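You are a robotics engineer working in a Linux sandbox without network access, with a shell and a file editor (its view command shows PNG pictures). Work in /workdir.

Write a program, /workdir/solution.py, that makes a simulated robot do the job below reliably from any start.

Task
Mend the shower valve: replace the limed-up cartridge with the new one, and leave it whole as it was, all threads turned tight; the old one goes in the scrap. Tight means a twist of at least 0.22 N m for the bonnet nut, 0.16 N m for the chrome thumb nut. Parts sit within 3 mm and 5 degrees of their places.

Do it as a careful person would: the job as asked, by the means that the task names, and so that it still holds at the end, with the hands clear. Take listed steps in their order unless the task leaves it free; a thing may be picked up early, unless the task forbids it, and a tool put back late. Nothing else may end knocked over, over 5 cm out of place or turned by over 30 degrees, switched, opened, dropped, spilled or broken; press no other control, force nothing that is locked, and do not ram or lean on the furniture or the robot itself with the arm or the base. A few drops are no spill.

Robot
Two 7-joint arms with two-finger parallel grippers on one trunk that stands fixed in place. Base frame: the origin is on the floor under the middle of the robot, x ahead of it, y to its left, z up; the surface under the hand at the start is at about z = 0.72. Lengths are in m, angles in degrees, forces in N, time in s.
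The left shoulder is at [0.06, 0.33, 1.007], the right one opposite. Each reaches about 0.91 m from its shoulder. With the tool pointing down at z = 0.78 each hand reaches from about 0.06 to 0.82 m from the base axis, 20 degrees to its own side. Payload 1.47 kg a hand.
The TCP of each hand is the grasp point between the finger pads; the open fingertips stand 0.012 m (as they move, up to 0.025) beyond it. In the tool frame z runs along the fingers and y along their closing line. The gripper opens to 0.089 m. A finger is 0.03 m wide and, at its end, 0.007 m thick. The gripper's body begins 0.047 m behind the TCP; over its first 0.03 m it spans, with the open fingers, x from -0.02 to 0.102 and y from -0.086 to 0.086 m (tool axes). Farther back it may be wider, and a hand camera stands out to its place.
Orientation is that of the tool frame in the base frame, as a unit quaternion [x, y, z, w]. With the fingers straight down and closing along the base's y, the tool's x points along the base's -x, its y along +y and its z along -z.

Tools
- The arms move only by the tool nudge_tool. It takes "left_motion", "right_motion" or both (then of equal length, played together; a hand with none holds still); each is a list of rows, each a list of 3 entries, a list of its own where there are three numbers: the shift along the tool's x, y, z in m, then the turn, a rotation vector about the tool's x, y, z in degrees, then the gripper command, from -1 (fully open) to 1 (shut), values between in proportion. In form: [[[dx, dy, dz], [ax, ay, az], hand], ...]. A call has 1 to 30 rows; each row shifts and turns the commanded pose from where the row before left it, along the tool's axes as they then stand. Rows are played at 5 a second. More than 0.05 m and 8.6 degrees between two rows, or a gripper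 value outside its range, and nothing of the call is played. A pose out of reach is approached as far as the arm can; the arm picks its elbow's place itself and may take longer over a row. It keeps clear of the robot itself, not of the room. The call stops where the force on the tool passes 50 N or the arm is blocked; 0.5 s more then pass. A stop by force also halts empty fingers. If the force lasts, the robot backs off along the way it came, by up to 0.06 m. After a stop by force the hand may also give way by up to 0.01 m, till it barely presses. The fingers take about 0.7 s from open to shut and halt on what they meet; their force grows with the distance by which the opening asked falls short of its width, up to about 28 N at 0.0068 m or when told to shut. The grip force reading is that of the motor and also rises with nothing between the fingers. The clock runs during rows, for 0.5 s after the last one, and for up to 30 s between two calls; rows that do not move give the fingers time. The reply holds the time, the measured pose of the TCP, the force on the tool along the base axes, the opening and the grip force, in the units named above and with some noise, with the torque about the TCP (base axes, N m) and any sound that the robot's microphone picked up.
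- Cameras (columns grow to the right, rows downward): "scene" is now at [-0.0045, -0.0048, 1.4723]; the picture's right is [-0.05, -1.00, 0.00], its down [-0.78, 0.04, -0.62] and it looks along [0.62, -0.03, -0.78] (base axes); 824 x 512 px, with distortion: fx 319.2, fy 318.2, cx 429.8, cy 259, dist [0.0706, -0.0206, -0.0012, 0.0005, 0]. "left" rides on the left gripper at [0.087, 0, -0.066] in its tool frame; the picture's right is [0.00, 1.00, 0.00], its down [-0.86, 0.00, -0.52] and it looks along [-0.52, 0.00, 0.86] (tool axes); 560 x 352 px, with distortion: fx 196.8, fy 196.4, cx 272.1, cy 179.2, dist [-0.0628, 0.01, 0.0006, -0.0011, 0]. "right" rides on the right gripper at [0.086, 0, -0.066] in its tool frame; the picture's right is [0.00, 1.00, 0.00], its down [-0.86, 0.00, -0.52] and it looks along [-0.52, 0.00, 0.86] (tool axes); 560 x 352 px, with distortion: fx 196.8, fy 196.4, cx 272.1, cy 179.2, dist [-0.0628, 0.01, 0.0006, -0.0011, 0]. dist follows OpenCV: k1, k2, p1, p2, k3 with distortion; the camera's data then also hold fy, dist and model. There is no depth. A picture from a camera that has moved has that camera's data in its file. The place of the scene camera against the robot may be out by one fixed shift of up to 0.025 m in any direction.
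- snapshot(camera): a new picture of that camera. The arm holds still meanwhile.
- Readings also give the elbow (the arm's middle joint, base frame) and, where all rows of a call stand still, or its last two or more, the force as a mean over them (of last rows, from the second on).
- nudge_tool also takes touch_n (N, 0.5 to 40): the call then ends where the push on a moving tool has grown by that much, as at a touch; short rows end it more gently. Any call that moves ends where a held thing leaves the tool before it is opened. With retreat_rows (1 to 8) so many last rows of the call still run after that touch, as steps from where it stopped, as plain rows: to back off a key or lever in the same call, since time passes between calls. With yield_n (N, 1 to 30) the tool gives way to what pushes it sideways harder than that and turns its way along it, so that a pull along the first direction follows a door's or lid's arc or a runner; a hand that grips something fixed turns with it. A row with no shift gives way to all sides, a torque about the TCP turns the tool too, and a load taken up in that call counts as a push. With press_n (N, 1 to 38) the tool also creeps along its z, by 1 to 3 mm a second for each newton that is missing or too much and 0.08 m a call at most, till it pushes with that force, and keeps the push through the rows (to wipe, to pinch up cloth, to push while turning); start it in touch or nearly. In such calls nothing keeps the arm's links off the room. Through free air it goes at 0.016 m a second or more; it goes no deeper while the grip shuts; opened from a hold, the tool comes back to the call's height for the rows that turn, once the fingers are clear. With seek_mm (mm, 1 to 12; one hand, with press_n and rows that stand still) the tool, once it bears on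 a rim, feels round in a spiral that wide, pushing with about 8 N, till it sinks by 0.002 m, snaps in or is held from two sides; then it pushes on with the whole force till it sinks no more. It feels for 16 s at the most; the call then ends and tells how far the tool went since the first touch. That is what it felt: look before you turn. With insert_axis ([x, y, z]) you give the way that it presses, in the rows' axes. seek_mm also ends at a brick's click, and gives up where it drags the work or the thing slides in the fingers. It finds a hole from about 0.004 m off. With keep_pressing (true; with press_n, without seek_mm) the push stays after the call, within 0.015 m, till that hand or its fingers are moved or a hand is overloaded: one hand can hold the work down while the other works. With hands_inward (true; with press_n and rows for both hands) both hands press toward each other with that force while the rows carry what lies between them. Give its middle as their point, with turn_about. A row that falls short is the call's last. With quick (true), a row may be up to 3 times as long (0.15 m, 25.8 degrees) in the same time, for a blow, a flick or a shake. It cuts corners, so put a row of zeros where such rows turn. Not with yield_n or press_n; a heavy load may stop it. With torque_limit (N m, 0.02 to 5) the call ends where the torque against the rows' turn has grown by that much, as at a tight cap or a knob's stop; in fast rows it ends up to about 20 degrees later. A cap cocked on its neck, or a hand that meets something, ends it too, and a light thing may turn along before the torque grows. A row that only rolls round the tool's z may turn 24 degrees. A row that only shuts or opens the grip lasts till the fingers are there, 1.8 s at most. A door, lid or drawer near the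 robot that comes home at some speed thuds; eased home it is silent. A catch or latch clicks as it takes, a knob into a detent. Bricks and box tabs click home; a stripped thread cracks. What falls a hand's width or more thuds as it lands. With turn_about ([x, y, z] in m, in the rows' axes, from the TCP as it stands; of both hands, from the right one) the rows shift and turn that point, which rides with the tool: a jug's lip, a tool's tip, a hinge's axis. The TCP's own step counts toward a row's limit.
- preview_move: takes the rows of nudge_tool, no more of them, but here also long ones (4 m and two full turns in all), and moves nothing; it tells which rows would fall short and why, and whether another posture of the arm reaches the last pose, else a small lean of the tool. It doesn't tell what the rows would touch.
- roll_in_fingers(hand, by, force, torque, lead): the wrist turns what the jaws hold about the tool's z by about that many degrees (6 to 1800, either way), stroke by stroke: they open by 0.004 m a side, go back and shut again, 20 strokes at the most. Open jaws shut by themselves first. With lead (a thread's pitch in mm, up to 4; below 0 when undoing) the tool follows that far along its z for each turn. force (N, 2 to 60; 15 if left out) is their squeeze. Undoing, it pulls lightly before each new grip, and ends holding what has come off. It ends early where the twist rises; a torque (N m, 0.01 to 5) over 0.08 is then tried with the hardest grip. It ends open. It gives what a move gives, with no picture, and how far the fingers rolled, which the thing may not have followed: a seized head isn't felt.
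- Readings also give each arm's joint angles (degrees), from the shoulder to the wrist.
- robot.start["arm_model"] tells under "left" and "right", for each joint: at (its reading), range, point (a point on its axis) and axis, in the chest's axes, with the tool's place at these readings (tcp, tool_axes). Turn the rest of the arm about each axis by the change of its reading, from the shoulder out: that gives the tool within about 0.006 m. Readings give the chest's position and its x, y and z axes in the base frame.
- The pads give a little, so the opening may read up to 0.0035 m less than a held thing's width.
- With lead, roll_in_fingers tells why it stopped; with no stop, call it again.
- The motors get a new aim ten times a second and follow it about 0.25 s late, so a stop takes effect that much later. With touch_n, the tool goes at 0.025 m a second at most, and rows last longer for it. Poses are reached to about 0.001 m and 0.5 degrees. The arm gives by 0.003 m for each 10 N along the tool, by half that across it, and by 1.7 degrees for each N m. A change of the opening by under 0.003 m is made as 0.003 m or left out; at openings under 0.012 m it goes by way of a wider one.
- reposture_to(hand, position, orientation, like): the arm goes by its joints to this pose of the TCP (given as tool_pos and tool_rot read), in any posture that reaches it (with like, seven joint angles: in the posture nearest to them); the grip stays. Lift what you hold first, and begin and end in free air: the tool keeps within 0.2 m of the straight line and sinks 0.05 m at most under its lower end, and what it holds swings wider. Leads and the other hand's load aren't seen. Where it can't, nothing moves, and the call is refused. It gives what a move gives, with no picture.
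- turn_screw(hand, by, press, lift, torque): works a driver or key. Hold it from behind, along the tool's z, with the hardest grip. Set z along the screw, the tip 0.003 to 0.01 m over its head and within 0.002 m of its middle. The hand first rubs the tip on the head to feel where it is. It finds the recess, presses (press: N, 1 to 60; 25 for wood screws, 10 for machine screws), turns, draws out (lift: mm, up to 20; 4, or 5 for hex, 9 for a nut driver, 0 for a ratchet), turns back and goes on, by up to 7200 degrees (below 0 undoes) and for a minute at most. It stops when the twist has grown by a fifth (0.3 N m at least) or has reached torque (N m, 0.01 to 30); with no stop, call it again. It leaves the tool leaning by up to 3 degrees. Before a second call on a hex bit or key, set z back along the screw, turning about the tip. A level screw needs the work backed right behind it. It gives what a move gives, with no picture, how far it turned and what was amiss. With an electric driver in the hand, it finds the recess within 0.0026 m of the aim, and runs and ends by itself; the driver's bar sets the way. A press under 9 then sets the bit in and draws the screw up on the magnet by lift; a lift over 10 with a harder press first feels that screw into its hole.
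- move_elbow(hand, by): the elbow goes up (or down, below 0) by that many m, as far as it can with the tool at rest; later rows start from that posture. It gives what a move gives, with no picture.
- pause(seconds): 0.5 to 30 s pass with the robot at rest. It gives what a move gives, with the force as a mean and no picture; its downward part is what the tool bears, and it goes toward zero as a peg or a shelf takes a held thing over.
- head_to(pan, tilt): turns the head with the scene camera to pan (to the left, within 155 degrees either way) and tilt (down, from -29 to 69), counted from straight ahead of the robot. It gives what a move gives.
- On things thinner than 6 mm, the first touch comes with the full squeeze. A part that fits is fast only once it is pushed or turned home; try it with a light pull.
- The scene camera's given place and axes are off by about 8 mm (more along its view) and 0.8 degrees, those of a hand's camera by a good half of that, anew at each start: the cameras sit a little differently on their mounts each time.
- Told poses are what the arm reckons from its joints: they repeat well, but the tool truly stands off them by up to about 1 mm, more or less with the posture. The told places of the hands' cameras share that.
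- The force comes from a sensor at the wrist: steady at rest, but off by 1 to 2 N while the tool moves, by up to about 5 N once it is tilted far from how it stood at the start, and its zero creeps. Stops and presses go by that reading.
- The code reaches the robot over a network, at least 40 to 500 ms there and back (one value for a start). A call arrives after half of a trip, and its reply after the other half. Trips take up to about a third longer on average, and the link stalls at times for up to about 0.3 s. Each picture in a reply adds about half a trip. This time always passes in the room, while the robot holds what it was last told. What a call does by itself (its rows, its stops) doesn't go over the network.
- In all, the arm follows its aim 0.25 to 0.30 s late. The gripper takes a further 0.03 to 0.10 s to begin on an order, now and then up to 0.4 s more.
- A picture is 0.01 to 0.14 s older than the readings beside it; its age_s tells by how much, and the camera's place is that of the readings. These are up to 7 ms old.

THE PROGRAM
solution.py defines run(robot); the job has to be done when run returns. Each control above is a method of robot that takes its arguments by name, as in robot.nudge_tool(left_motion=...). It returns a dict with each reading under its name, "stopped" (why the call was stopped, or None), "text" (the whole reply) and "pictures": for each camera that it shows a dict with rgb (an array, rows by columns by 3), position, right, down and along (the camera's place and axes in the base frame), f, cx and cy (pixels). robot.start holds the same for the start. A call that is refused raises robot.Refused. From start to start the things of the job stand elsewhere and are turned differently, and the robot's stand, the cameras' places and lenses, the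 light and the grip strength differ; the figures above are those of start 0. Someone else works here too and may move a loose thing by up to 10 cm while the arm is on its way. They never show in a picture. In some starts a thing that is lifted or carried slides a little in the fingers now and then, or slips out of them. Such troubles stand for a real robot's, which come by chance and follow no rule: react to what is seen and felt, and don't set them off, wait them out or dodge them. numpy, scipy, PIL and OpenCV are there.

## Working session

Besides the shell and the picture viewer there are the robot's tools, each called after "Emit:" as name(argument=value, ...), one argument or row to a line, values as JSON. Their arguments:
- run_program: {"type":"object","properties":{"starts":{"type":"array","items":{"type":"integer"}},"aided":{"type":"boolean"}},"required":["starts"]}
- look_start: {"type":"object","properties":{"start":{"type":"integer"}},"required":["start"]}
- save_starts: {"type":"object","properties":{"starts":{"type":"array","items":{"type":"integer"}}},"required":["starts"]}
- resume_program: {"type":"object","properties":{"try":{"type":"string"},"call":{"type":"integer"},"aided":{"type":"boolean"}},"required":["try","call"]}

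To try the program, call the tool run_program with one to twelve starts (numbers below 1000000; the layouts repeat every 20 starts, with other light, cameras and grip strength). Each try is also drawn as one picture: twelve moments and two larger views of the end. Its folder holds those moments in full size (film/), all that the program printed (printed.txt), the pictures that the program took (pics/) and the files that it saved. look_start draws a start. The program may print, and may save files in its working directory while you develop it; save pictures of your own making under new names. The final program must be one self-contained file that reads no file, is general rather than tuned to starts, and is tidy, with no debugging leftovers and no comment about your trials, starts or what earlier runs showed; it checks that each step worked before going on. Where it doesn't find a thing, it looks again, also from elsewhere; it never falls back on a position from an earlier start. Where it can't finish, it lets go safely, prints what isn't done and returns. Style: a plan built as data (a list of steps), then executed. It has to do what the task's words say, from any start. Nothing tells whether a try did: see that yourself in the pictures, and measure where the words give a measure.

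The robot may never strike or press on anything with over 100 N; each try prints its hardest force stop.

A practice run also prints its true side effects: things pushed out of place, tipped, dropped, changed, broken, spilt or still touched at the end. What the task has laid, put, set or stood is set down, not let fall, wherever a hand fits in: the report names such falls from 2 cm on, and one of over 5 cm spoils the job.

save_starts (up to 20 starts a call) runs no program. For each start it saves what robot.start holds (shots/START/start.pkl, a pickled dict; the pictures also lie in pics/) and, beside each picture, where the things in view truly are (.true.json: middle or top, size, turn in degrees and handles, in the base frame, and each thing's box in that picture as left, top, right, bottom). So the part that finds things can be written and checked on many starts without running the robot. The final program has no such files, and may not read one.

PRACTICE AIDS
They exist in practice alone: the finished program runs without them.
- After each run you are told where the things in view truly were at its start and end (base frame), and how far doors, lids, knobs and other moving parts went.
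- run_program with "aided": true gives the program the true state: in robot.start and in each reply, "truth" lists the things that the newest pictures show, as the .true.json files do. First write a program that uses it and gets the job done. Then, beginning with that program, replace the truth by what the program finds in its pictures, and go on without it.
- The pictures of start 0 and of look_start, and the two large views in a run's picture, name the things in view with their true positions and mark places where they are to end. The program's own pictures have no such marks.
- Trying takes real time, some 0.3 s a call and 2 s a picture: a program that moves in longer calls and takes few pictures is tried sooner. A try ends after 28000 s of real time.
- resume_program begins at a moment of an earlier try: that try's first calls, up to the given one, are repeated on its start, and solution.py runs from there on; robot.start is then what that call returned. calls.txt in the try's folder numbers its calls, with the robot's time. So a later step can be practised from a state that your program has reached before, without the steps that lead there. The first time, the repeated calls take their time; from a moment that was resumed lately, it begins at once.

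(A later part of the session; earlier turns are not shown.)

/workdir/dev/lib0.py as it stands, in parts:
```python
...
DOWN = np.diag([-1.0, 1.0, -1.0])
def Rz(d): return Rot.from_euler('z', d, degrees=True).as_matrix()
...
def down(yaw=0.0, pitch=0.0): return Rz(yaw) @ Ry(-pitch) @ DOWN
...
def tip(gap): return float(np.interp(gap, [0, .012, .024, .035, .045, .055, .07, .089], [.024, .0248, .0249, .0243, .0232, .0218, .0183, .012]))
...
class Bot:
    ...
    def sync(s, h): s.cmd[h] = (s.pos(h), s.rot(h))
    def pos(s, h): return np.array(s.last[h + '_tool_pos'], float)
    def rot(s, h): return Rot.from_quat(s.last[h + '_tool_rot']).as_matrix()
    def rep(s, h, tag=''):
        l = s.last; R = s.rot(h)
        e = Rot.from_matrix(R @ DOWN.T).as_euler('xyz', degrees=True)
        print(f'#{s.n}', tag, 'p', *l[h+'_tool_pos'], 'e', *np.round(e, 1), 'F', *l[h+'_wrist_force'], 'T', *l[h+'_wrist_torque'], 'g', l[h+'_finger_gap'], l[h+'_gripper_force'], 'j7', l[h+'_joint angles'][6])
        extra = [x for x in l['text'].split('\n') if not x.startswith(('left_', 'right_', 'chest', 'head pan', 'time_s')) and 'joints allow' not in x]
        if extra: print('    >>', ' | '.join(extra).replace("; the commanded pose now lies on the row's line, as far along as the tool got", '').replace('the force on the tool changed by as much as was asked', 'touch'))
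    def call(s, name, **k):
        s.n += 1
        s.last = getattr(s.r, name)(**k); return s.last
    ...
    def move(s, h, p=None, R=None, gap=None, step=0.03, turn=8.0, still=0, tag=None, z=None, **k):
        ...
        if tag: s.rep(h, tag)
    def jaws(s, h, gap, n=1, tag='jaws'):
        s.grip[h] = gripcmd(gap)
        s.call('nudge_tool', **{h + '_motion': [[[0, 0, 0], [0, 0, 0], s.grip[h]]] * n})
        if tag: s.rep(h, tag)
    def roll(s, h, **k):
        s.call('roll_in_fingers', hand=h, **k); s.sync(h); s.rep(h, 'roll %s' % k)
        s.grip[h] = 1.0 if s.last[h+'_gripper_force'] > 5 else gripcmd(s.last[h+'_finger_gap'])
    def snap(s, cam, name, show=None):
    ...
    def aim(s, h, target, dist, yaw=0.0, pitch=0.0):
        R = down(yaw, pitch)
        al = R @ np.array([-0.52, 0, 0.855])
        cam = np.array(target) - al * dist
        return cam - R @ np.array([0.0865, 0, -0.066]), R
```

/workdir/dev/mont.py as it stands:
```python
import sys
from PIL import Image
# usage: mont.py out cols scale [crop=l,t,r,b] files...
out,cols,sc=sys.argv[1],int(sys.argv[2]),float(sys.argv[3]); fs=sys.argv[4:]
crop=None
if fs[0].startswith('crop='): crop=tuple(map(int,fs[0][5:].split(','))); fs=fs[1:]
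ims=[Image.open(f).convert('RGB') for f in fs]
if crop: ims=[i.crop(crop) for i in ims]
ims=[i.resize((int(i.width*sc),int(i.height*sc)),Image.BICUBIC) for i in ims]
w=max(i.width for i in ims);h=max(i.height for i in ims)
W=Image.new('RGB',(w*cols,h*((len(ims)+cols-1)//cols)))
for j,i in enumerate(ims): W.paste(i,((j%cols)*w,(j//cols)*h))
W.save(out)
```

View /workdir/pics/a.png

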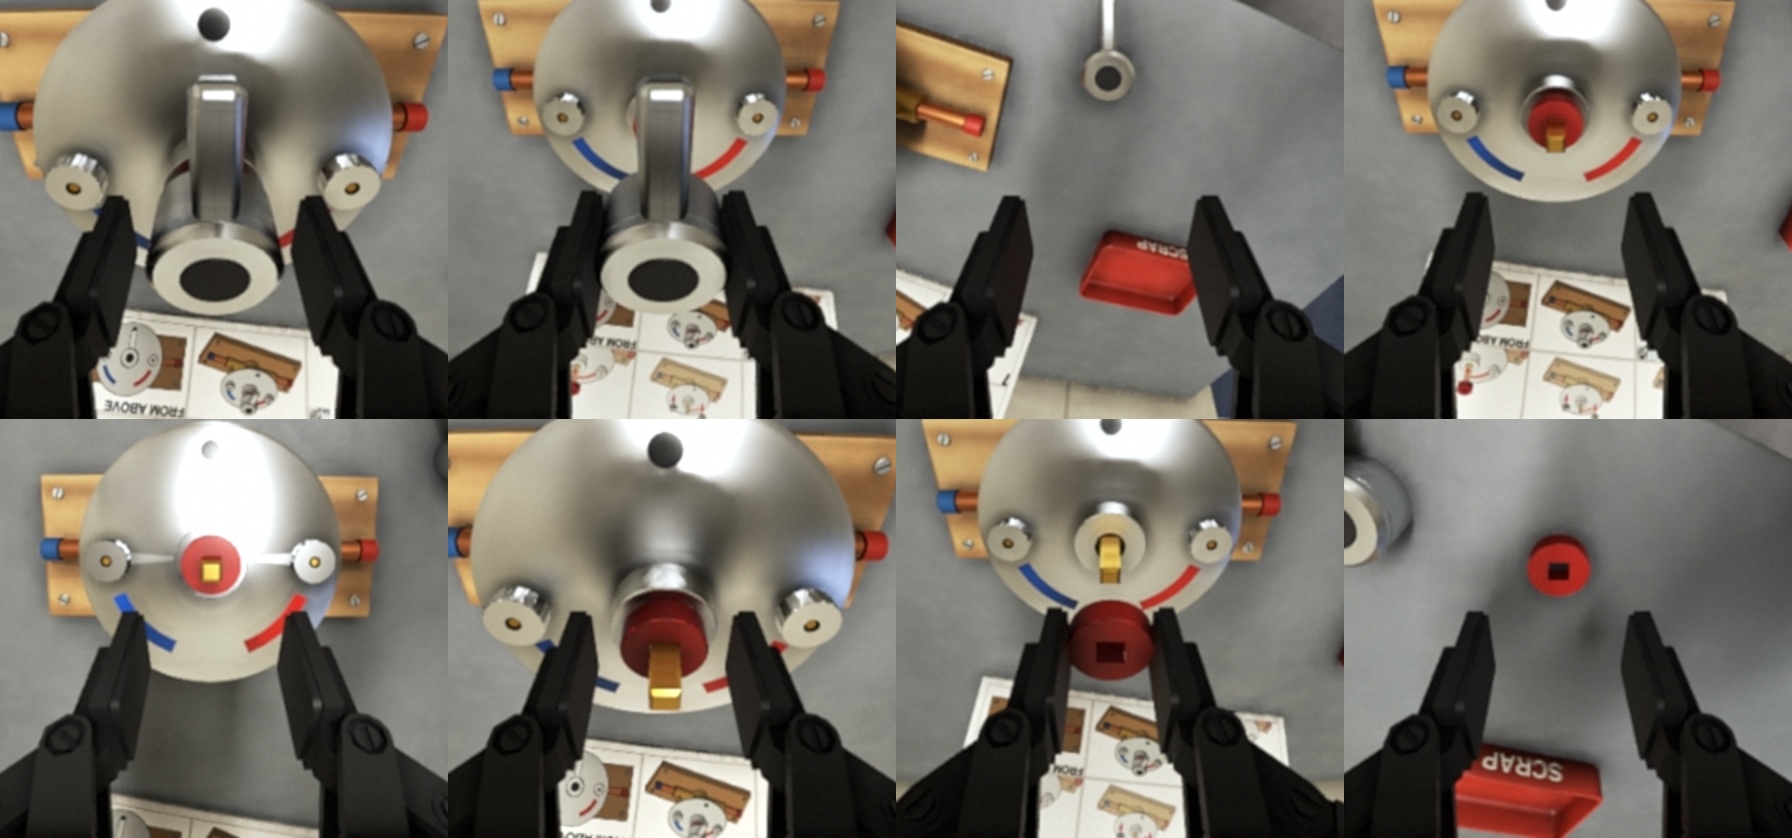

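```bash
cd /workdir/dev && cat > e4.py <<'EOF'
def run(robot):
    b = Bot(robot); b.n=46
    h='left'
    V=np.array([0.525,-0.05])
    b.move(h,[V[0],V[1]+0.06,0.834],down(60),step=0.015,still=2,tag='at nut')
    b.snap(h,'b0','thumb')
    b.roll(h,by=-360,force=30,lead=-1.5)
    b.snap(h,'b1','thumb')
    b.roll(h,by=-360,force=30,lead=-1.5)
    b.snap(h,'b2','thumb')
    print(b.last['text'])
EOF
cat lib0.py e4.py > ../solution.py
```

```text
(no output)
```

Emit:
resume_program(
  try="runs/005_start0",
  call=46,
  aided=true,
)

```text
start 0: the program ran to its end; ended at 146 s after 6 calls; force stops 0; side effects: none; picture: runs/006_start0/film.png
truly, at the start (base frame, m): new cartridge middle [0.526, -0.301, 0.77], turned -111.0 degrees; face plate middle [0.525, -0.05, 0.814], turned -90.0 degrees; shower handle middle [0.505, -0.05, 0.85], turned -90.0 degrees; chrome thumb nut middle [0.525, 0.01, 0.814], turned -90.0 degrees; chrome thumb nut middle [0.525, -0.11, 0.814], turned -90.0 degrees; scrap top [0.685, 0.31, 0.724], turned -90.0 degrees
truly, at the end (base frame, m): new cartridge middle [0.526, -0.301, 0.77], turned -111.0 degrees; face plate middle [0.525, -0.05, 0.814], turned -90.0 degrees; stop ring middle [0.445, 0.27, 0.725], turned -70.0 degrees; shower handle middle [0.427, 0.163, 0.735], turned -70.0 degrees; chrome thumb nut middle [0.525, 0.01, 0.816], turned -90.0 degrees; chrome thumb nut middle [0.525, -0.11, 0.814], turned -90.0 degrees; limed-up cartridge middle [0.523, -0.05, 0.806], turned -90.0 degrees; scrap top [0.685, 0.31, 0.724], turned -90.0 degrees; scrap tray middle [0.685, 0.31, 0.735], turned -90.0 degrees; shower valve leaflet middle [0.905, -0.021, 0.853], turned -102.0 degrees
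#47 at nut p 0.5246 0.0103 0.8342 e 0.1 -0.1 60.4 F 0.1 -0.1 -0.1 T 0.02 0.02 0.0 g 0.0396 0.0 j7 -90.9
   truth b0 chrome thumb nut [0.525, 0.01, 0.814] [0.024, 0.024, 0.014] y-90.0 t0; chrome thumb nut [0.525, -0.11, 0.814] [0.024, 0.024, 0.014] y-90.0 t0
#49 roll {'by': -360, 'force': 30, 'lead': -1.5} p 0.5242 0.01 0.8354 e -0.4 0.2 -120.1 F 0.3 0.0 0.2 T 0.0 0.04 0.0 g 0.0364 0.0 j7 81.2
    >> fingers rolled: -360.0 | strokes: 4
   truth b1 chrome thumb nut [0.525, 0.01, 0.815] [0.024, 0.024, 0.014] y-90.0 t0; chrome thumb nut [0.525, -0.11, 0.814] [0.024, 0.024, 0.014] y-90.0 t0
#51 roll {'by': -360, 'force': 30, 'lead': -1.5} p 0.5246 0.0102 0.8363 e -0.8 0.0 -120.1 F -0.4 -0.1 0.0 T 0.02 -0.06 0.0 g 0.0372 0.2 j7 86.3
    >> fingers rolled: -360.0 | strokes: 4
   truth b2 chrome thumb nut [0.525, 0.01, 0.816] [0.024, 0.024, 0.014] y-90.0 t0; chrome thumb nut [0.525, -0.11, 0.814] [0.024, 0.024, 0.014] y-90.0 t0
time_s: 145.8
left_tool_pos: [0.5246, 0.0102, 0.8363]
left_tool_rot: [0.866, 0.499, -0.003, -0.006]
left_wrist_force: [-0.4, -0.1, 0.0]
left_mean force: [-0.37, -0.03, 0.05]
left_wrist_torque: [0.02, -0.06, 0.0]
left_finger_gap: 0.0372
left_gripper_force: 0.2
left_joint angles: [52.8, 28.5, -20.9, 102.9, 12.4, 51.7, 86.3]
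left_elbow: [0.1849, 0.1957, 1.241]
right_tool_pos: [0.3498, -0.3999, 1.0503]
right_tool_rot: [0.001, 1.0, 0.0, 0.0]
right_wrist_force: [-0.1, 0.2, 0.2]
right_mean force: [-0.2, 0.36, 0.24]
right_wrist_torque: [-0.03, -0.01, 0.0]
right_finger_gap: 0.0888
right_gripper_force: 0.0
right_joint angles: [58.5, -59.8, -42.8, 131.7, -36.4, 98.0, -152.2]
right_elbow: [-0.032, -0.5481, 1.188]
chest position: [0.0001, 0.0, 1.0068]
chest axes: [[1.0, 0.0, 0.0], [0.0, 1.0, 0.0], [0.0, 0.0, 1.0]]
head pan, tilt: [-2.8, 51.6]
fingers rolled: -360.0
strokes: 4
```

```bash
cd /workdir/dev && cat > e5.py <<'EOF'
def run(robot):
    b = Bot(robot); b.n=52
    h='left'
    V=np.array([0.525,-0.05])
    b.move(h,[V[0],V[1]+0.06,0.836],down(-120),step=0.015,still=2,tag='at nut')
    for i in range(8):
        b.roll(h,by=-360,force=20,lead=-1.0)
        b.snap(h,'c%d'%i,'thumb')
        if b.last[h+'_gripper_force']>5: break
    b.move(h,z=0.87,step=0.005,tag='up')
    b.snap(h,'d','thumb')
EOF
cat lib0.py e5.py > ../solution.py; cat ../runs/006_start0/calls.txt | tail -8
```

```text
45 72.5 s nudge_tool
46 74.8 s nudge_tool
47 76.0 s nudge_tool
48 76.1 s snapshot
49 110.3 s roll_in_fingers
50 110.4 s snapshot
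51 145.8 s roll_in_fingers
52 145.9 s snapshot
```

Emit:
resume_program(
  try="runs/006_start0",
  call=52,
  aided=true,
)

```text
start 0: the program ran to its end; ended at 304 s after 13 calls; force stops 0; side effects: valve nut0 is still touched; picture: runs/007_start0/film.png
truly, at the start (base frame, m): new cartridge middle [0.526, -0.301, 0.77], turned -111.0 degrees; face plate middle [0.525, -0.05, 0.814], turned -90.0 degrees; shower handle middle [0.505, -0.05, 0.85], turned -90.0 degrees; chrome thumb nut middle [0.525, 0.01, 0.814], turned -90.0 degrees; chrome thumb nut middle [0.525, -0.11, 0.814], turned -90.0 degrees; scrap top [0.685, 0.31, 0.724], turned -90.0 degrees
truly, at the end (base frame, m): new cartridge middle [0.526, -0.301, 0.77], turned -111.0 degrees; face plate middle [0.525, -0.05, 0.814], turned -90.0 degrees; stop ring middle [0.445, 0.27, 0.725], turned -70.0 degrees; shower handle middle [0.427, 0.163, 0.735], turned -70.0 degrees; chrome thumb nut middle [0.525, 0.01, 0.852], turned -179.0 degrees; chrome thumb nut middle [0.525, -0.11, 0.814], turned -90.0 degrees; limed-up cartridge middle [0.523, -0.05, 0.806], turned -90.0 degrees; scrap top [0.685, 0.31, 0.724], turned -90.0 degrees; scrap tray middle [0.685, 0.31, 0.735], turned -90.0 degrees; shower valve leaflet middle [0.905, -0.021, 0.853], turned -102.0 degrees
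#53 at nut p 0.5246 0.0104 0.8365 e -0.1 -0.1 -120.1 F -0.1 0.0 0.5 T 0.0 -0.01 0.0 g 0.0372 0.0 j7 86.1
#54 roll {'by': -360, 'force': 20, 'lead': -1.0} p 0.5242 0.0098 0.8373 e -0.3 0.2 -119.9 F -0.4 -0.1 0.2 T 0.01 -0.06 0.0 g 0.0372 0.2 j7 89.7
    >> fingers rolled: -360.0 | strokes: 4
   truth c0 chrome thumb nut [0.525, 0.01, 0.817] [0.024, 0.024, 0.014] y-90.0 t0; chrome thumb nut [0.525, -0.11, 0.814] [0.024, 0.024, 0.014] y-90.0 t0
#56 roll {'by': -360, 'force': 20, 'lead': -1.0} p 0.5242 0.0096 0.8378 e -0.7 0.1 -119.6 F -0.6 0.0 0.3 T 0.0 -0.1 0.0 g 0.0372 0.1 j7 91.6
    >> fingers rolled: -360.0 | strokes: 4
   truth c1 chrome thumb nut [0.525, 0.01, 0.818] [0.024, 0.024, 0.014] y-90.0 t0; chrome thumb nut [0.525, -0.11, 0.814] [0.024, 0.024, 0.014] y-90.0 t0
#58 roll {'by': -360, 'force': 20, 'lead': -1.0} p 0.5243 0.0096 0.8389 e -1.0 -0.1 -119.2 F -0.2 0.3 -0.1 T -0.04 -0.02 -0.01 g 0.036 0.1 j7 92.3
    >> fingers rolled: -360.0 | strokes: 4
   truth c2 chrome thumb nut [0.525, 0.01, 0.819] [0.024, 0.024, 0.014] y-90.0 t0; chrome thumb nut [0.525, -0.11, 0.814] [0.024, 0.024, 0.014] y-90.0 t0
#60 roll {'by': -360, 'force': 20, 'lead': -1.0} p 0.5246 0.0101 0.8391 e -1.1 -0.1 -119.1 F -0.1 -0.3 0.3 T 0.04 -0.02 -0.01 g 0.0372 0.1 j7 92.4
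    >> fingers rolled: -360.0 | strokes: 4
   truth c3 chrome thumb nut [0.525, 0.01, 0.82] [0.024, 0.024, 0.014] y-89.0 t0; chrome thumb nut [0.525, -0.11, 0.814] [0.024, 0.024, 0.014] y-90.0 t0
#62 roll {'by': -360, 'force': 20, 'lead': -1.0} p 0.525 0.0101 0.8444 e -0.5 1.2 -28.8 F -0.1 0.5 -0.1 T -0.07 -0.01 -0.01 g 0.0241 28.2 j7 175.7
    >> fingers rolled: -270.0 | strokes: 3 | stopped: it has come off its thread and is still held
   truth c4 chrome thumb nut [0.525, 0.01, 0.826] [0.024, 0.024, 0.014] y-179.0 t2; chrome thumb nut [0.525, -0.11, 0.814] [0.024, 0.024, 0.014] y-90.0 t0
#64 up p 0.5248 0.01 0.8711 e -0.5 1.2 -28.8 F -0.1 0.5 -0.2 T -0.07 -0.01 -0.01 g 0.0241 27.6 j7 175.8
   truth d chrome thumb nut [0.525, 0.01, 0.852] [0.024, 0.024, 0.014] y-179.0 t2; chrome thumb nut [0.525, -0.11, 0.814] [0.024, 0.024, 0.014] y-90.0 t0
```

```bash
cd /workdir/dev && python3 - <<'EOF'
s=open('lib0.py').read()
s=s.replace("""    def jaws(s""","""    def yaw(s, h):
        R = s.cmd[h][1] @ DOWN.T; y = np.degrees(np.arctan2(R[1, 0] - R[0, 1], R[0, 0] + R[1, 1]))
        g = (s.last[h + '_joint angles'][6] + 150) * (1 if h == 'left' else -1)
        return y + 360 * round((g - y) / 360)
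    def spin(s, h, yaw, turn=23.0, tag=None, **k):
        d = yaw - s.yaw(h); n = int(np.ceil(abs(d) / turn))
        if n == 0: return
        s.call('nudge_tool', **{h + '_motion': [[[0, 0, 0], [0, 0, -d / n], s.grip[h]]] * n}, **k)
        s.cmd[h] = (s.cmd[h][0], s.cmd[h][1] @ Rz(-d))
        if s.last['stopped'] or 'out of reach' in s.last['text'] or 'press_n' in k: s.sync(h); tag = tag or 'STOP'
        if tag: s.rep(h, tag)
    def jaws(s""")
open('lib0.py','w').write(s)
EOF
cat > e6.py <<'EOF'
def park(b,h,xy,yaw,gap,z0=0.76):
    b.move(h,z=0.92); b.spin(h,yaw)
    b.move(h,[*xy,0.92],down(yaw))
    b.move(h,z=z0)
    b.move(h,z=z0-0.028,step=0.001,touch_n=2,tag='set')
    b.jaws(h,gap)
    b.move(h,z=0.80)
def run(robot):
    b = Bot(robot); b.n=65
    h='left'
    V=np.array([0.525,-0.05])
    park(b,h,V+[-0.08,0.40],40,0.04)
    b.snap(h,'e0','thumb')
    b.move(h,z=0.92)
    b.move(h,[V[0],V[1]-0.06,0.92],down(0),gap=0.04)
    b.snap(h,'e1')
    b.move(h,z=0.834,step=0.015,still=2,tag='at nut')
    for i in range(3):
        b.roll(h,by=-1800,force=20,lead=-1.0)
        b.snap(h,'e2','thumb')
        if b.last[h+'_gripper_force']>5: break
    b.move(h,z=0.87,step=0.005,tag='up')
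    park(b,h,V+[-0.08,0.47],40,0.04)
    b.move(h,z=0.92)
    b.move(h,[*V,0.92],down(0),gap=0.055)
    b.snap(h,'e3')
    b.move(h,z=0.81+tip(0.04),step=0.015,still=2,tag='at collar')
    b.snap(h,'e4')
    b.jaws(h,0)
    for i in range(4):
        b.move(h,z=b.cmd[h][0][2]+0.002*(1+i//2),step=0.001,still=2,tag='pull')
    b.move(h,z=0.92,step=0.01,still=2,tag='up')
    b.snap(h,'e5','plate,bonnet')
    b.move(h,[V[0]+0.06,V[1]+0.21,0.92],down(0))
    b.move(h,z=0.77)
    b.move(h,z=0.742,step=0.001,touch_n=2,tag='set')
    b.jaws(h,0.055)
    b.move(h,z=0.84)
    b.snap(h,'e6','plate')
    b.move(h,z=0.92)
    b.move(h,[*V,0.92],down(0),gap=0.07)
    b.snap(h,'e7','')
    p,R=b.aim(h,[*V,0.78],0.14,0,30)
    b.move(h,p,R); b.snap(h,'e8')
    b.move(h,[*V,0.92],down(0),gap=0.07)
EOF
cat lib0.py e6.py > ../solution.py
```

```text
(no output)
```

Emit:
resume_program(
  try="runs/007_start0",
  call=65,
  aided=true,
)

```text
start 0: the program ran to its end; ended at 556 s after 50 calls; force stops 0; side effects: none; picture: runs/008_start0/film.png
truly, at the start (base frame, m): new cartridge middle [0.526, -0.301, 0.77], turned -111.0 degrees; face plate middle [0.525, -0.05, 0.814], turned -90.0 degrees; shower handle middle [0.505, -0.05, 0.85], turned -90.0 degrees; chrome thumb nut middle [0.525, 0.01, 0.814], turned -90.0 degrees; chrome thumb nut middle [0.525, -0.11, 0.814], turned -90.0 degrees; scrap top [0.685, 0.31, 0.724], turned -90.0 degrees
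truly, at the end (base frame, m): new cartridge middle [0.526, -0.301, 0.77], turned -111.0 degrees; face plate middle [0.586, 0.16, 0.74], turned -90.0 degrees; stop ring middle [0.445, 0.27, 0.725], turned -70.0 degrees; shower handle middle [0.427, 0.163, 0.735], turned -70.0 degrees; bonnet nut middle [0.525, -0.05, 0.789], turned -90.0 degrees; chrome thumb nut middle [0.446, 0.351, 0.727], turned -110.0 degrees; chrome thumb nut middle [0.446, 0.421, 0.727], turned 130.0 degrees; limed-up cartridge middle [0.523, -0.05, 0.806], turned -90.0 degrees; scrap top [0.685, 0.31, 0.724], turned -90.0 degrees; shower valve leaflet middle [0.905, -0.021, 0.853], turned -102.0 degrees; scrap tray middle [0.685, 0.31, 0.735], turned -90.0 degrees
rs rolled: -360.0 | strokes: 3 | stopped: it has come off its thread and is still held
   truth e2 chrome thumb nut [0.446, 0.351, 0.727] [0.024, 0.024, 0.014] y-110.0 t0; chrome thumb nut [0.525, -0.11, 0.825] [0.024, 0.024, 0.014] y40.0 t0
#84 up p 0.524 -0.1102 0.8703 e 0.4 0.0 -50.1 F -0.5 -0.2 -0.2 T 0.03 -0.06 -0.01 g 0.0241 28.2 j7 166.2
#89 set p 0.4448 0.4205 0.7464 e 0.0 -0.3 40.2 F -0.3 0.2 -0.1 T -0.02 -0.04 -0.01 g 0.0241 27.9 j7 -151.9
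    >> stopped in row 16 (left hand): touch
#90 jaws p 0.4449 0.4205 0.7464 e 0.0 -0.3 40.2 F -0.3 0.1 0.2 T -0.02 -0.04 0.0 g 0.04 0.1 j7 -151.9
#95 at collar p 0.5234 -0.0498 0.835 e 0.0 0.0 -0.2 F -0.1 -0.1 0.3 T 0.02 -0.02 -0.01 g 0.0553 0.1 j7 -130.4
#97 jaws p 0.5233 -0.0498 0.835 e -0.1 -0.0 -0.2 F 0.0 -0.5 0.4 T 0.12 0.0 -0.02 g 0.0404 27.3 j7 -130.5
#98 pull p 0.5231 -0.0506 0.8362 e 0.0 0.0 -0.2 F -0.2 0.3 -1.3 T -0.04 -0.02 -0.01 g 0.0404 27.7 j7 -130.4
#99 pull p 0.523 -0.0504 0.8377 e 0.0 0.0 -0.2 F 0.3 0.2 -1.7 T -0.02 0.05 -0.01 g 0.0404 27.9 j7 -130.5
#100 pull p 0.5231 -0.0504 0.8419 e 0.0 0.0 -0.2 F 0.2 0.1 -1.9 T -0.01 0.03 0.0 g 0.0404 27.8 j7 -130.6
#101 pull p 0.523 -0.0502 0.8472 e 0.0 0.0 -0.2 F -0.2 0.2 -2.1 T -0.03 -0.02 0.0 g 0.0404 28.0 j7 -130.7
#102 up p 0.5234 -0.0496 0.9218 e 0.0 0.0 -0.2 F -0.1 0.3 -2.3 T -0.04 -0.01 -0.01 g 0.0404 28.1 j7 -132.4
   truth e5 face plate [0.525, -0.05, 0.901] [0.163, 0.164, 0.02] y-90.0 t0
#106 set p 0.5844 0.159 0.7681 e -0.1 -0.0 -0.2 F 0.0 0.4 -1.4 T -0.03 0.01 -0.02 g 0.0404 28.0 j7 -151.5
    >> stopped in row 5 (left hand): touch
#107 jaws p 0.5846 0.1589 0.7683 e -0.1 -0.0 -0.3 F 0.2 0.3 0.3 T -0.04 0.04 -0.01 g 0.0553 0.0 j7 -151.5
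   truth e6 face plate [0.586, 0.16, 0.74] [0.163, 0.164, 0.02] y-90.0 t7
   truth e7 new cartridge [0.526, -0.301, 0.77] [0.035, 0.039, 0.1] y-111.0 t0; face plate [0.586, 0.16, 0.74] [0.163, 0.164, 0.02] y-90.0 t7; stop ring [0.445, 0.27, 0.725] [0.032, 0.032, 0.011] y-70.0 t0; shower handle [0.427, 0.163, 0.735] [0.044, 0.084, 0.03] y-70.0 t0; bonnet nut [0.525, -0.05, 0.789] [0.053, 0.053, 0.029] y-90.0 t0; chrome thumb nut [0.446, 0.351, 0.727] [0.024, 0.024, 0.014] y-110.0 t0; chrome thumb nut [0.446, 0.421, 0.727] [0.024, 0.024, 0.014] y130.0 t0; limed-up cartridge [0.523, -0.05, 0.806] [0.035, 0.039, 0.1] y-90.0 t0; scrap [0.685, 0.31, 0.724] [0.14, 0.1] y-90.0 tNone; shower valve leaflet [0.905, -0.021, 0.853] [0.42, 0.193, 0.265] y-102.0 t0; scrap tray [0.685, 0.31, 0.735] [0.15, 0.11, 0.03] y-90.0 t0
```

```bash
cd /workdir; R=runs/008_start0; head -8 $R/printed.txt; python3 dev/mont.py pics/a.png 4 1.6 crop=140,40,420,330 $R/e[01345678].png
```

```text
#70 set p 0.4457 0.3504 0.7462 e 0.3 0.0 39.9 F -0.4 0.4 0.9 T -0.05 0.02 -0.01 g 0.0241 27.7 j7 -145.6
    >> stopped in row 17 (left hand): touch
#71 jaws p 0.4458 0.3504 0.7462 e 0.3 0.0 39.9 F 0.0 0.4 0.1 T -0.05 0.01 -0.01 g 0.04 0.1 j7 -145.6
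   truth e0 chrome thumb nut [0.446, 0.351, 0.727] [0.024, 0.024, 0.014] y-110.0 t0; chrome thumb nut [0.525, -0.11, 0.814] [0.024, 0.024, 0.014] y-90.0 t0
#77 at nut p 0.5251 -0.1093 0.8345 e -0.1 -0.1 -0.2 F 0.0 0.2 0.4 T -0.02 0.01 -0.01 g 0.04 0.1 j7 -130.3
#78 roll {'by': -1800, 'force': 20, 'lead': -1.0} p 0.5243 -0.1103 0.8365 e -0.2 0.3 -49.9 F 0.2 -0.1 0.2 T 0.02 0.04 -0.01 g 0.0372 0.1 j7 163.2
    >> fingers rolled: -1030.0 | strokes: 6
   truth e2 chrome thumb nut [0.446, 0.351, 0.727] [0.024, 0.024, 0.014] y-110.0 t0; chrome thumb nut [0.525, -0.11, 0.817] [0.024, 0.024, 0.014] y-140.0 t0
```

View /workdir/pics/a.png

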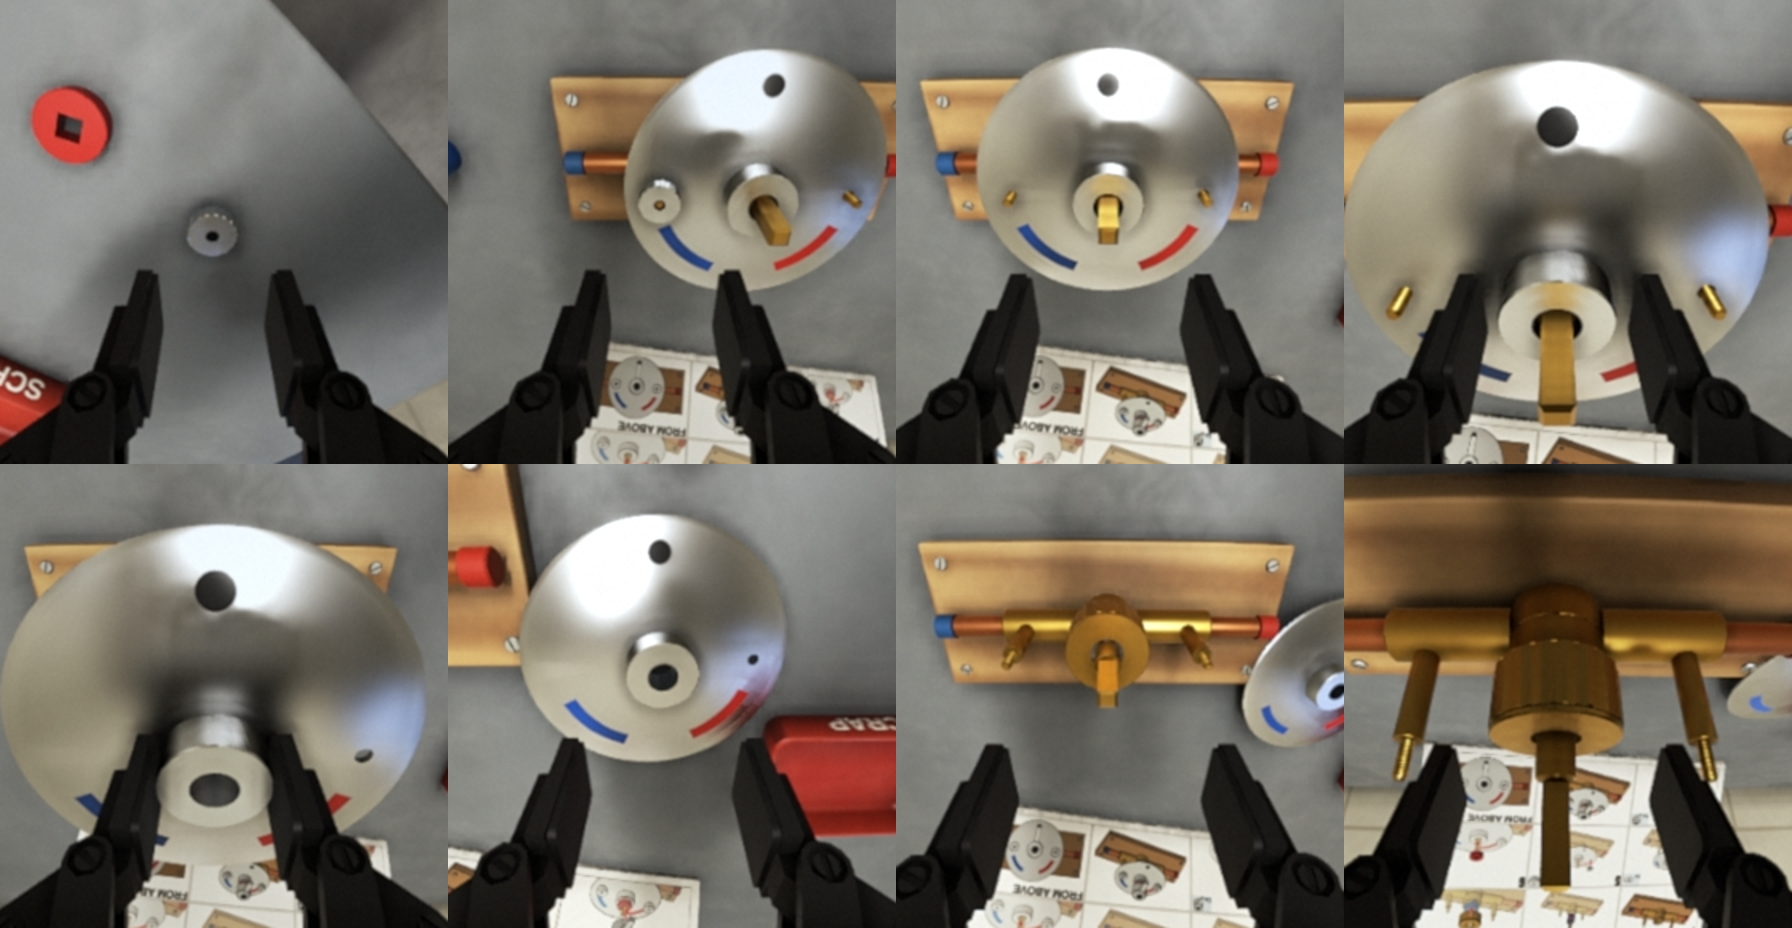

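```bash
cd /workdir/dev && sed -n 8,14p ../runs/008_start0/printed.txt | cut -c1-200; tail -3 ../runs/008_start0/calls.txt; sed -n 77,84p ../runs/008_start0/calls.txt; python3 - <<'EOF'
s=open('lib0.py').read()
s=s.replace("""    def yaw(s, h):""","""    def go(s, h, p=None, R=None, z=None, tol=0.0003, tag=None, **k):
        p = s.cmd[h][0].copy() if p is None else np.array(p, float); R = s.cmd[h][1] if R is None else R
        if z is not None: p[2] = z
        s.move(h, p, R, **k)
        for i in range(3):
            e = s.pos(h) - p; er = Rot.from_matrix(s.rot(h) @ R.T).as_rotvec()
            if np.linalg.norm(e) < tol * (1 + i / 2) + 0.0002 and np.degrees(np.linalg.norm(er)) < 0.45: break
            if np.degrees(np.linalg.norm(er)) < 0.45: er = er * 0
            s.cmd[h] = (p + 0.7 * e, Rot.from_rotvec(0.7 * er).as_matrix() @ R)
            s.move(h, p, R)
        if tag: s.rep(h, tag + ' (%d)' % i)
    def yaw(s, h):""")
open('lib0.py','w').write(s)
EOF
cat > e7.py <<'EOF'
def run(robot):
    b = Bot(robot); b.n=115
    h='left'
    V=np.array([0.525,-0.05])
    b.go(h,[*V,0.90],down(0),gap=0.066,tag='over')
    b.go(h,[*V,0.814],down(0),step=0.015,tag='at bonnet')
    b.snap(h,'f0','bonnet')
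    b.roll(h,by=-360,force=30,lead=-1.5)
    b.snap(h,'f1','bonnet')
    for i in range(3):
        b.roll(h,by=-1800,force=30,lead=-1.5)
        b.snap(h,'f2','bonnet')
        if b.last[h+'_gripper_force']>5: break
    b.move(h,z=0.85,step=0.005,tag='up')
    b.move(h,z=0.92,step=0.01,tag='up')
    b.snap(h,'f3','bonnet')
    b.spin(h,20)
    b.move(h,[V[0]+0.04,V[1]+0.44,0.92],down(20))
    b.move(h,z=0.78)
    b.move(h,z=0.752,step=0.001,touch_n=2,tag='set')
    b.jaws(h,0.07)
    b.move(h,z=0.82)
    b.snap(h,'f4','bonnet')
    b.move(h,z=0.92)
    b.go(h,[*V,0.90],down(0),gap=0.05,tag='over')
    b.snap(h,'f5','limed')
    p,R=b.aim(h,[*V,0.78],0.14,0,30)
    b.move(h,p,R); b.snap(h,'f6')
    b.go(h,[*V,0.90],down(0),gap=0.05)
EOF
cat lib0.py e7.py > ../solution.py
```

```text
   truth e2 chrome thumb nut [0.446, 0.351, 0.727] [0.024, 0.024, 0.014] y-110.0 t0; chrome thumb nut [0.525, -0.11, 0.817] [0.024, 0.024, 0.014] y-140.0 t0
#80 roll {'by': -1800, 'force': 20, 'lead': -1.0} p 0.5242 -0.11 0.8386 e -0.1 -0.2 -50.1 F -0.1 0.2 0.7 T -0.03 -0.01 -0.01 g 0.036 0.0 j7 165.1
    >> fingers rolled: -900.0 | strokes: 6
   truth e2 chrome thumb nut [0.446, 0.351, 0.727] [0.024, 0.024, 0.014] y-110.0 t0; chrome thumb nut [0.525, -0.11, 0.82] [0.024, 0.024, 0.014] y40.0 t0
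#82 roll {'by': -1800, 'force': 20, 'lead': -1.0} p 0.5242 -0.1099 0.8442 e 0.4 0.0 -50.1 F -0.3 0.2 -0.1 T -0.03 -0.04 -0.01 g 0.0241 27.9 j7 165.8
    >> fingers rolled: -360.0 | strokes: 3 | stopped: it has come off its thread and is still held
   truth e2 chrome thumb nut [0.446, 0.351, 0.727] [0.024, 0.024, 0.014] y-110.0 t0; chrome thumb nut [0.525, -0.11, 0.825] [0.024, 0.024, 0.014] y40.0 t0
113 554.3 s nudge_tool
114 554.4 s snapshot
115 556.1 s nudge_tool
77 327.7 s nudge_tool
78 396.4 s roll_in_fingers
79 396.5 s snapshot
80 471.4 s roll_in_fingers
81 471.5 s snapshot
82 502.3 s roll_in_fingers
83 502.4 s snapshot
84 504.3 s nudge_tool
```

Emit:
resume_program(
  try="runs/008_start0",
  call=115,
  aided=true,
)

```text
start 0: the program ran to its end; ended at 696 s after 31 calls; force stops 0; side effects: none; picture: runs/009_start0/film.png
truly, at the start (base frame, m): new cartridge middle [0.526, -0.301, 0.77], turned -111.0 degrees; face plate middle [0.525, -0.05, 0.814], turned -90.0 degrees; shower handle middle [0.505, -0.05, 0.85], turned -90.0 degrees; chrome thumb nut middle [0.525, 0.01, 0.814], turned -90.0 degrees; chrome thumb nut middle [0.525, -0.11, 0.814], turned -90.0 degrees; scrap top [0.685, 0.31, 0.724], turned -90.0 degrees
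truly, at the end (base frame, m): new cartridge middle [0.526, -0.301, 0.77], turned -111.0 degrees; face plate middle [0.586, 0.16, 0.74], turned -90.0 degrees; stop ring middle [0.445, 0.27, 0.725], turned -70.0 degrees; shower handle middle [0.427, 0.163, 0.735], turned -70.0 degrees; bonnet nut middle [0.566, 0.391, 0.735], turned 110.0 degrees; chrome thumb nut middle [0.446, 0.351, 0.727], turned -110.0 degrees; chrome thumb nut middle [0.446, 0.421, 0.727], turned 130.0 degrees; limed-up cartridge middle [0.523, -0.05, 0.806], turned -90.0 degrees; scrap top [0.685, 0.31, 0.724], turned -90.0 degrees; shower valve leaflet middle [0.905, -0.021, 0.853], turned -102.0 degrees; scrap tray middle [0.685, 0.31, 0.735], turned -90.0 degrees
#116 over (0) p 0.5254 -0.0499 0.9002 e -0.1 -0.0 -0.1 F -0.2 0.2 0.3 T -0.02 -0.03 -0.01 g 0.0664 0.0 j7 -131.3
#119 at bonnet (2) p 0.5245 -0.0504 0.8142 e -0.1 -0.0 -0.1 F -0.3 0.1 0.3 T -0.01 -0.03 -0.01 g 0.0664 0.0 j7 -128.8
   truth f0 bonnet nut [0.525, -0.05, 0.789] [0.053, 0.053, 0.029] y-90.0 t0
#121 roll {'by': -360, 'force': 30, 'lead': -1.5} p 0.524 -0.0503 0.8155 e 0.0 -0.3 179.5 F -0.3 0.2 0.3 T -0.02 -0.05 0.0 g 0.0668 0.1 j7 37.3
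    >> fingers rolled: -360.0 | strokes: 4
   truth f1 bonnet nut [0.525, -0.05, 0.79] [0.053, 0.053, 0.029] y-90.0 t0
#123 roll {'by': -1800, 'force': 30, 'lead': -1.5} p 0.5234 -0.0497 0.8232 e -0.2 -0.1 -40.0 F -0.1 0.4 -1.4 T -0.04 -0.01 -0.01 g 0.0532 28.0 j7 169.0
    >> fingers rolled: -860.0 | strokes: 6 | stopped: it has come off its thread and is still held
   truth f2 bonnet nut [0.525, -0.05, 0.798] [0.053, 0.053, 0.029] y50.0 t0
#125 up p 0.5237 -0.0499 0.8512 e -0.3 0.0 -40.0 F -0.3 0.0 -1.3 T 0.0 -0.05 -0.01 g 0.0532 28.0 j7 169.8
#126 up p 0.5237 -0.0488 0.9207 e -0.1 -0.0 -40.0 F -0.5 -0.1 -1.0 T 0.01 -0.07 -0.01 g 0.0532 27.7 j7 171.3
   truth f3 bonnet nut [0.525, -0.049, 0.895] [0.053, 0.053, 0.029] y50.0 t0
#131 set p 0.5649 0.3905 0.7605 e 0.2 -0.0 20.1 F -0.3 0.4 0.5 T -0.02 -0.07 -0.01 g 0.0532 27.8 j7 -162.1
    >> stopped in row 24 (left hand): touch
#132 jaws p 0.5649 0.3905 0.7605 e 0.2 -0.0 20.1 F -0.4 0.4 0.7 T -0.06 -0.05 -0.01 g 0.0696 0.2 j7 -162.1
   truth f4 bonnet nut [0.566, 0.391, 0.735] [0.053, 0.053, 0.029] y110.0 t0
#139 over (2) p 0.5256 -0.0497 0.9006 e -0.1 0.0 0.2 F -0.1 0.3 0.4 T -0.04 -0.01 -0.02 g 0.0501 0.0 j7 -131.4
   truth f5 limed-up cartridge [0.523, -0.05, 0.806] [0.035, 0.039, 0.1] y-90.0 t0
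```

```bash
cd /workdir; R=runs/009_start0; head -8 $R/printed.txt; python3 dev/mont.py pics/a.png 3 1.8 crop=140,40,420,330 $R/f[023456].png
```

```text
#116 over (0) p 0.5254 -0.0499 0.9002 e -0.1 -0.0 -0.1 F -0.2 0.2 0.3 T -0.02 -0.03 -0.01 g 0.0664 0.0 j7 -131.3
#119 at bonnet (2) p 0.5245 -0.0504 0.8142 e -0.1 -0.0 -0.1 F -0.3 0.1 0.3 T -0.01 -0.03 -0.01 g 0.0664 0.0 j7 -128.8
   truth f0 bonnet nut [0.525, -0.05, 0.789] [0.053, 0.053, 0.029] y-90.0 t0
#121 roll {'by': -360, 'force': 30, 'lead': -1.5} p 0.524 -0.0503 0.8155 e 0.0 -0.3 179.5 F -0.3 0.2 0.3 T -0.02 -0.05 0.0 g 0.0668 0.1 j7 37.3
    >> fingers rolled: -360.0 | strokes: 4
   truth f1 bonnet nut [0.525, -0.05, 0.79] [0.053, 0.053, 0.029] y-90.0 t0
#123 roll {'by': -1800, 'force': 30, 'lead': -1.5} p 0.5234 -0.0497 0.8232 e -0.2 -0.1 -40.0 F -0.1 0.4 -1.4 T -0.04 -0.01 -0.01 g 0.0532 28.0 j7 169.0
    >> fingers rolled: -860.0 | strokes: 6 | stopped: it has come off its thread and is still held
```

View /workdir/pics/a.png

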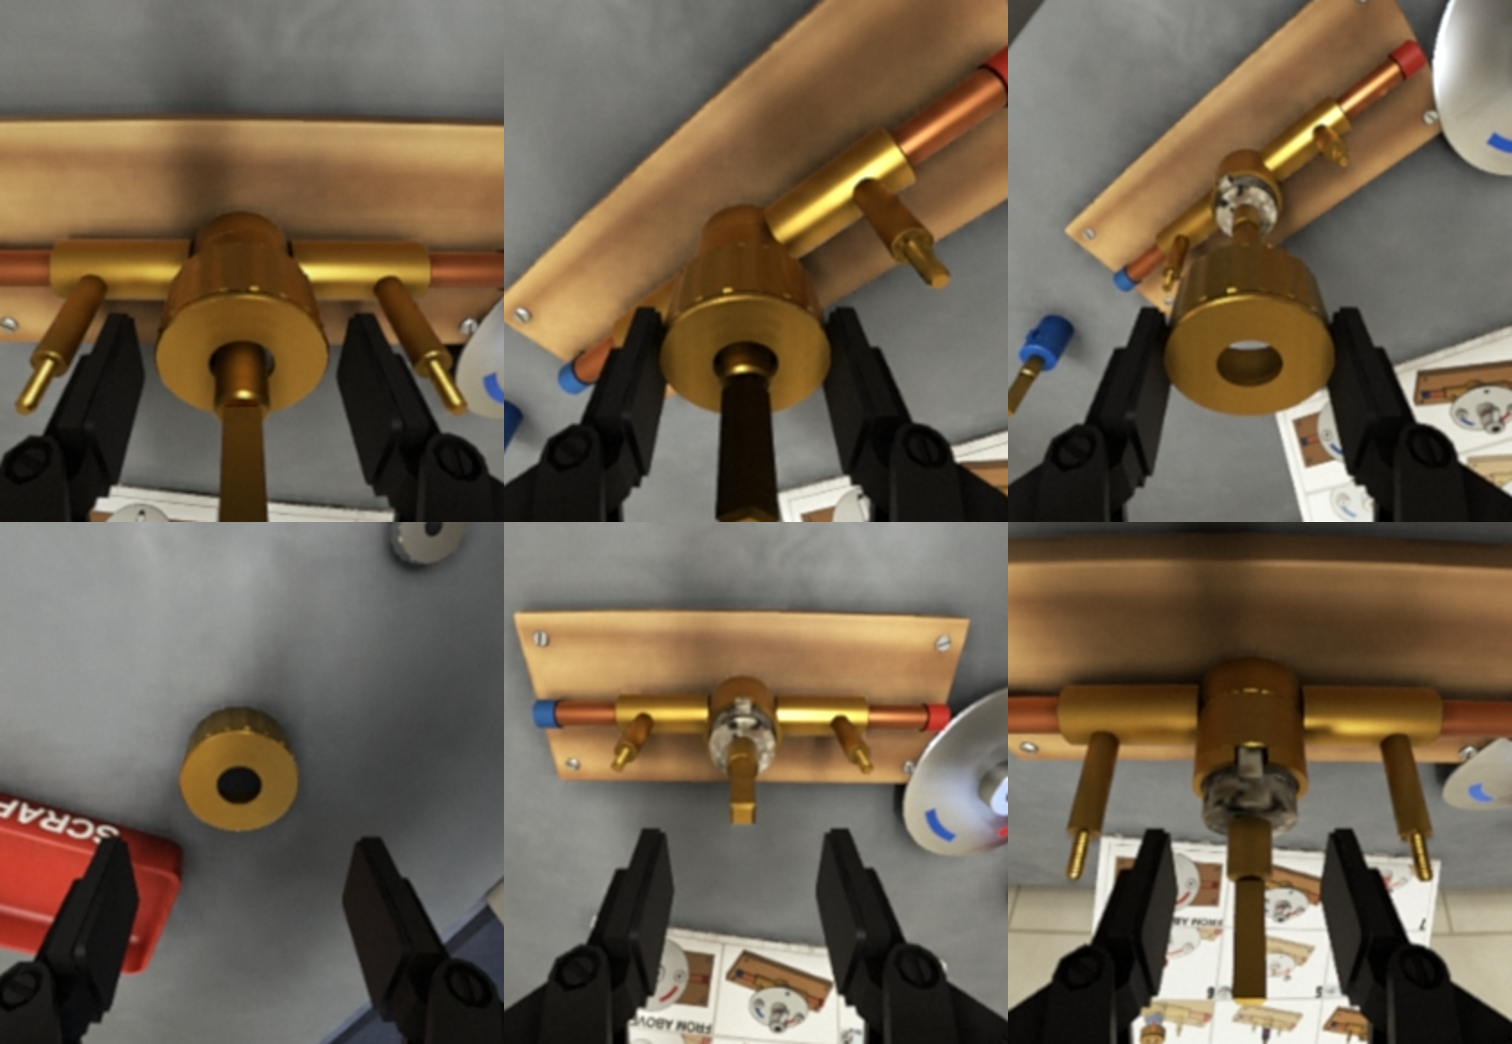

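```bash
cd /workdir/dev && cat > e8.py <<'EOF'
def run(robot):
    b = Bot(robot); b.n=146
    h='left'
    V=np.array([0.525,-0.05])
    b.go(h,[*V,0.85],down(0),gap=0.03,step=0.015,tag='at stem')
    b.jaws(h,0)
    b.snap(h,'g0','limed')
    for i in range(6):
        b.move(h,z=b.cmd[h][0][2]+0.002*(1+i//2),step=0.001,still=2,tag='pull')
    b.move(h,z=0.93,step=0.005,tag='up')
    b.snap(h,'g1','limed')
    b.move(h,[0.685,0.31,0.93],down(20))
    b.move(h,z=0.835)
    b.move(h,z=0.808,step=0.001,touch_n=2,tag='set')
    b.jaws(h,0.04)
    b.move(h,z=0.93)
    b.snap(h,'g2','limed')
    b.move(h,[0.45,0.3,0.98],down(20))
    h='right'
    b.go(h,[*V,0.88],down(0),gap=0.04,tag='over')
    b.snap(h,'g3')
    b.move(h,z=0.93)
    C=np.array([0.5279,-0.3017])
    b.move(h,[*C,0.93],down(-21))
    b.go(h,z=0.815,step=0.015,tag='at new')
    b.snap(h,'g4')
    b.jaws(h,0)
    b.move(h,z=0.93,step=0.015,tag='up')
    b.move(h,[*V,0.93],down(0))
    b.go(h,z=0.89,tag='over')
    b.snap(h,'g5','new')
    b.move(h,z=0.848,step=0.002,touch_n=5,tag='insert')
    b.snap(h,'g6','new')
    b.move(h,z=0.846,step=0.001,touch_n=10,tag='insert')
    b.snap(h,'g7','new')
    b.jaws(h,0.04)
    b.move(h,z=0.93,step=0.015)
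    b.snap(h,'g8','new')
    b.move(h,[0.4,-0.35,1.0])
    h='left'
    b.move(h,[0.566,0.391,0.92],down(20),gap=0.07)
    b.go(h,[0.5655,0.391,0.7605],tag='at bonnet')
    b.jaws(h,0)
    b.move(h,z=0.92)
    b.move(h,[*V,0.92],down(0))
    b.spin(h,300)
    b.go(h,[*V,0.90],down(300),tag='over')
    b.snap(h,'h0','bonnet')
    b.go(h,[*V,0.835],down(300),step=0.01,tag='low')
    b.move(h,z=0.812,step=0.001,touch_n=4,tag='on thread')
    b.snap(h,'h1','bonnet')
    for i in range(4):
        b.roll(h,by=1800,force=30,lead=1.5,torque=0.3)
        b.snap(h,'h2','bonnet')
        if 'stopped' in b.last['text']: break
EOF
cat lib0.py e8.py > ../solution.py; tail -2 ../runs/009_start0/calls.txt
```

```text
145 694.6 s nudge_tool
146 695.5 s nudge_tool
```

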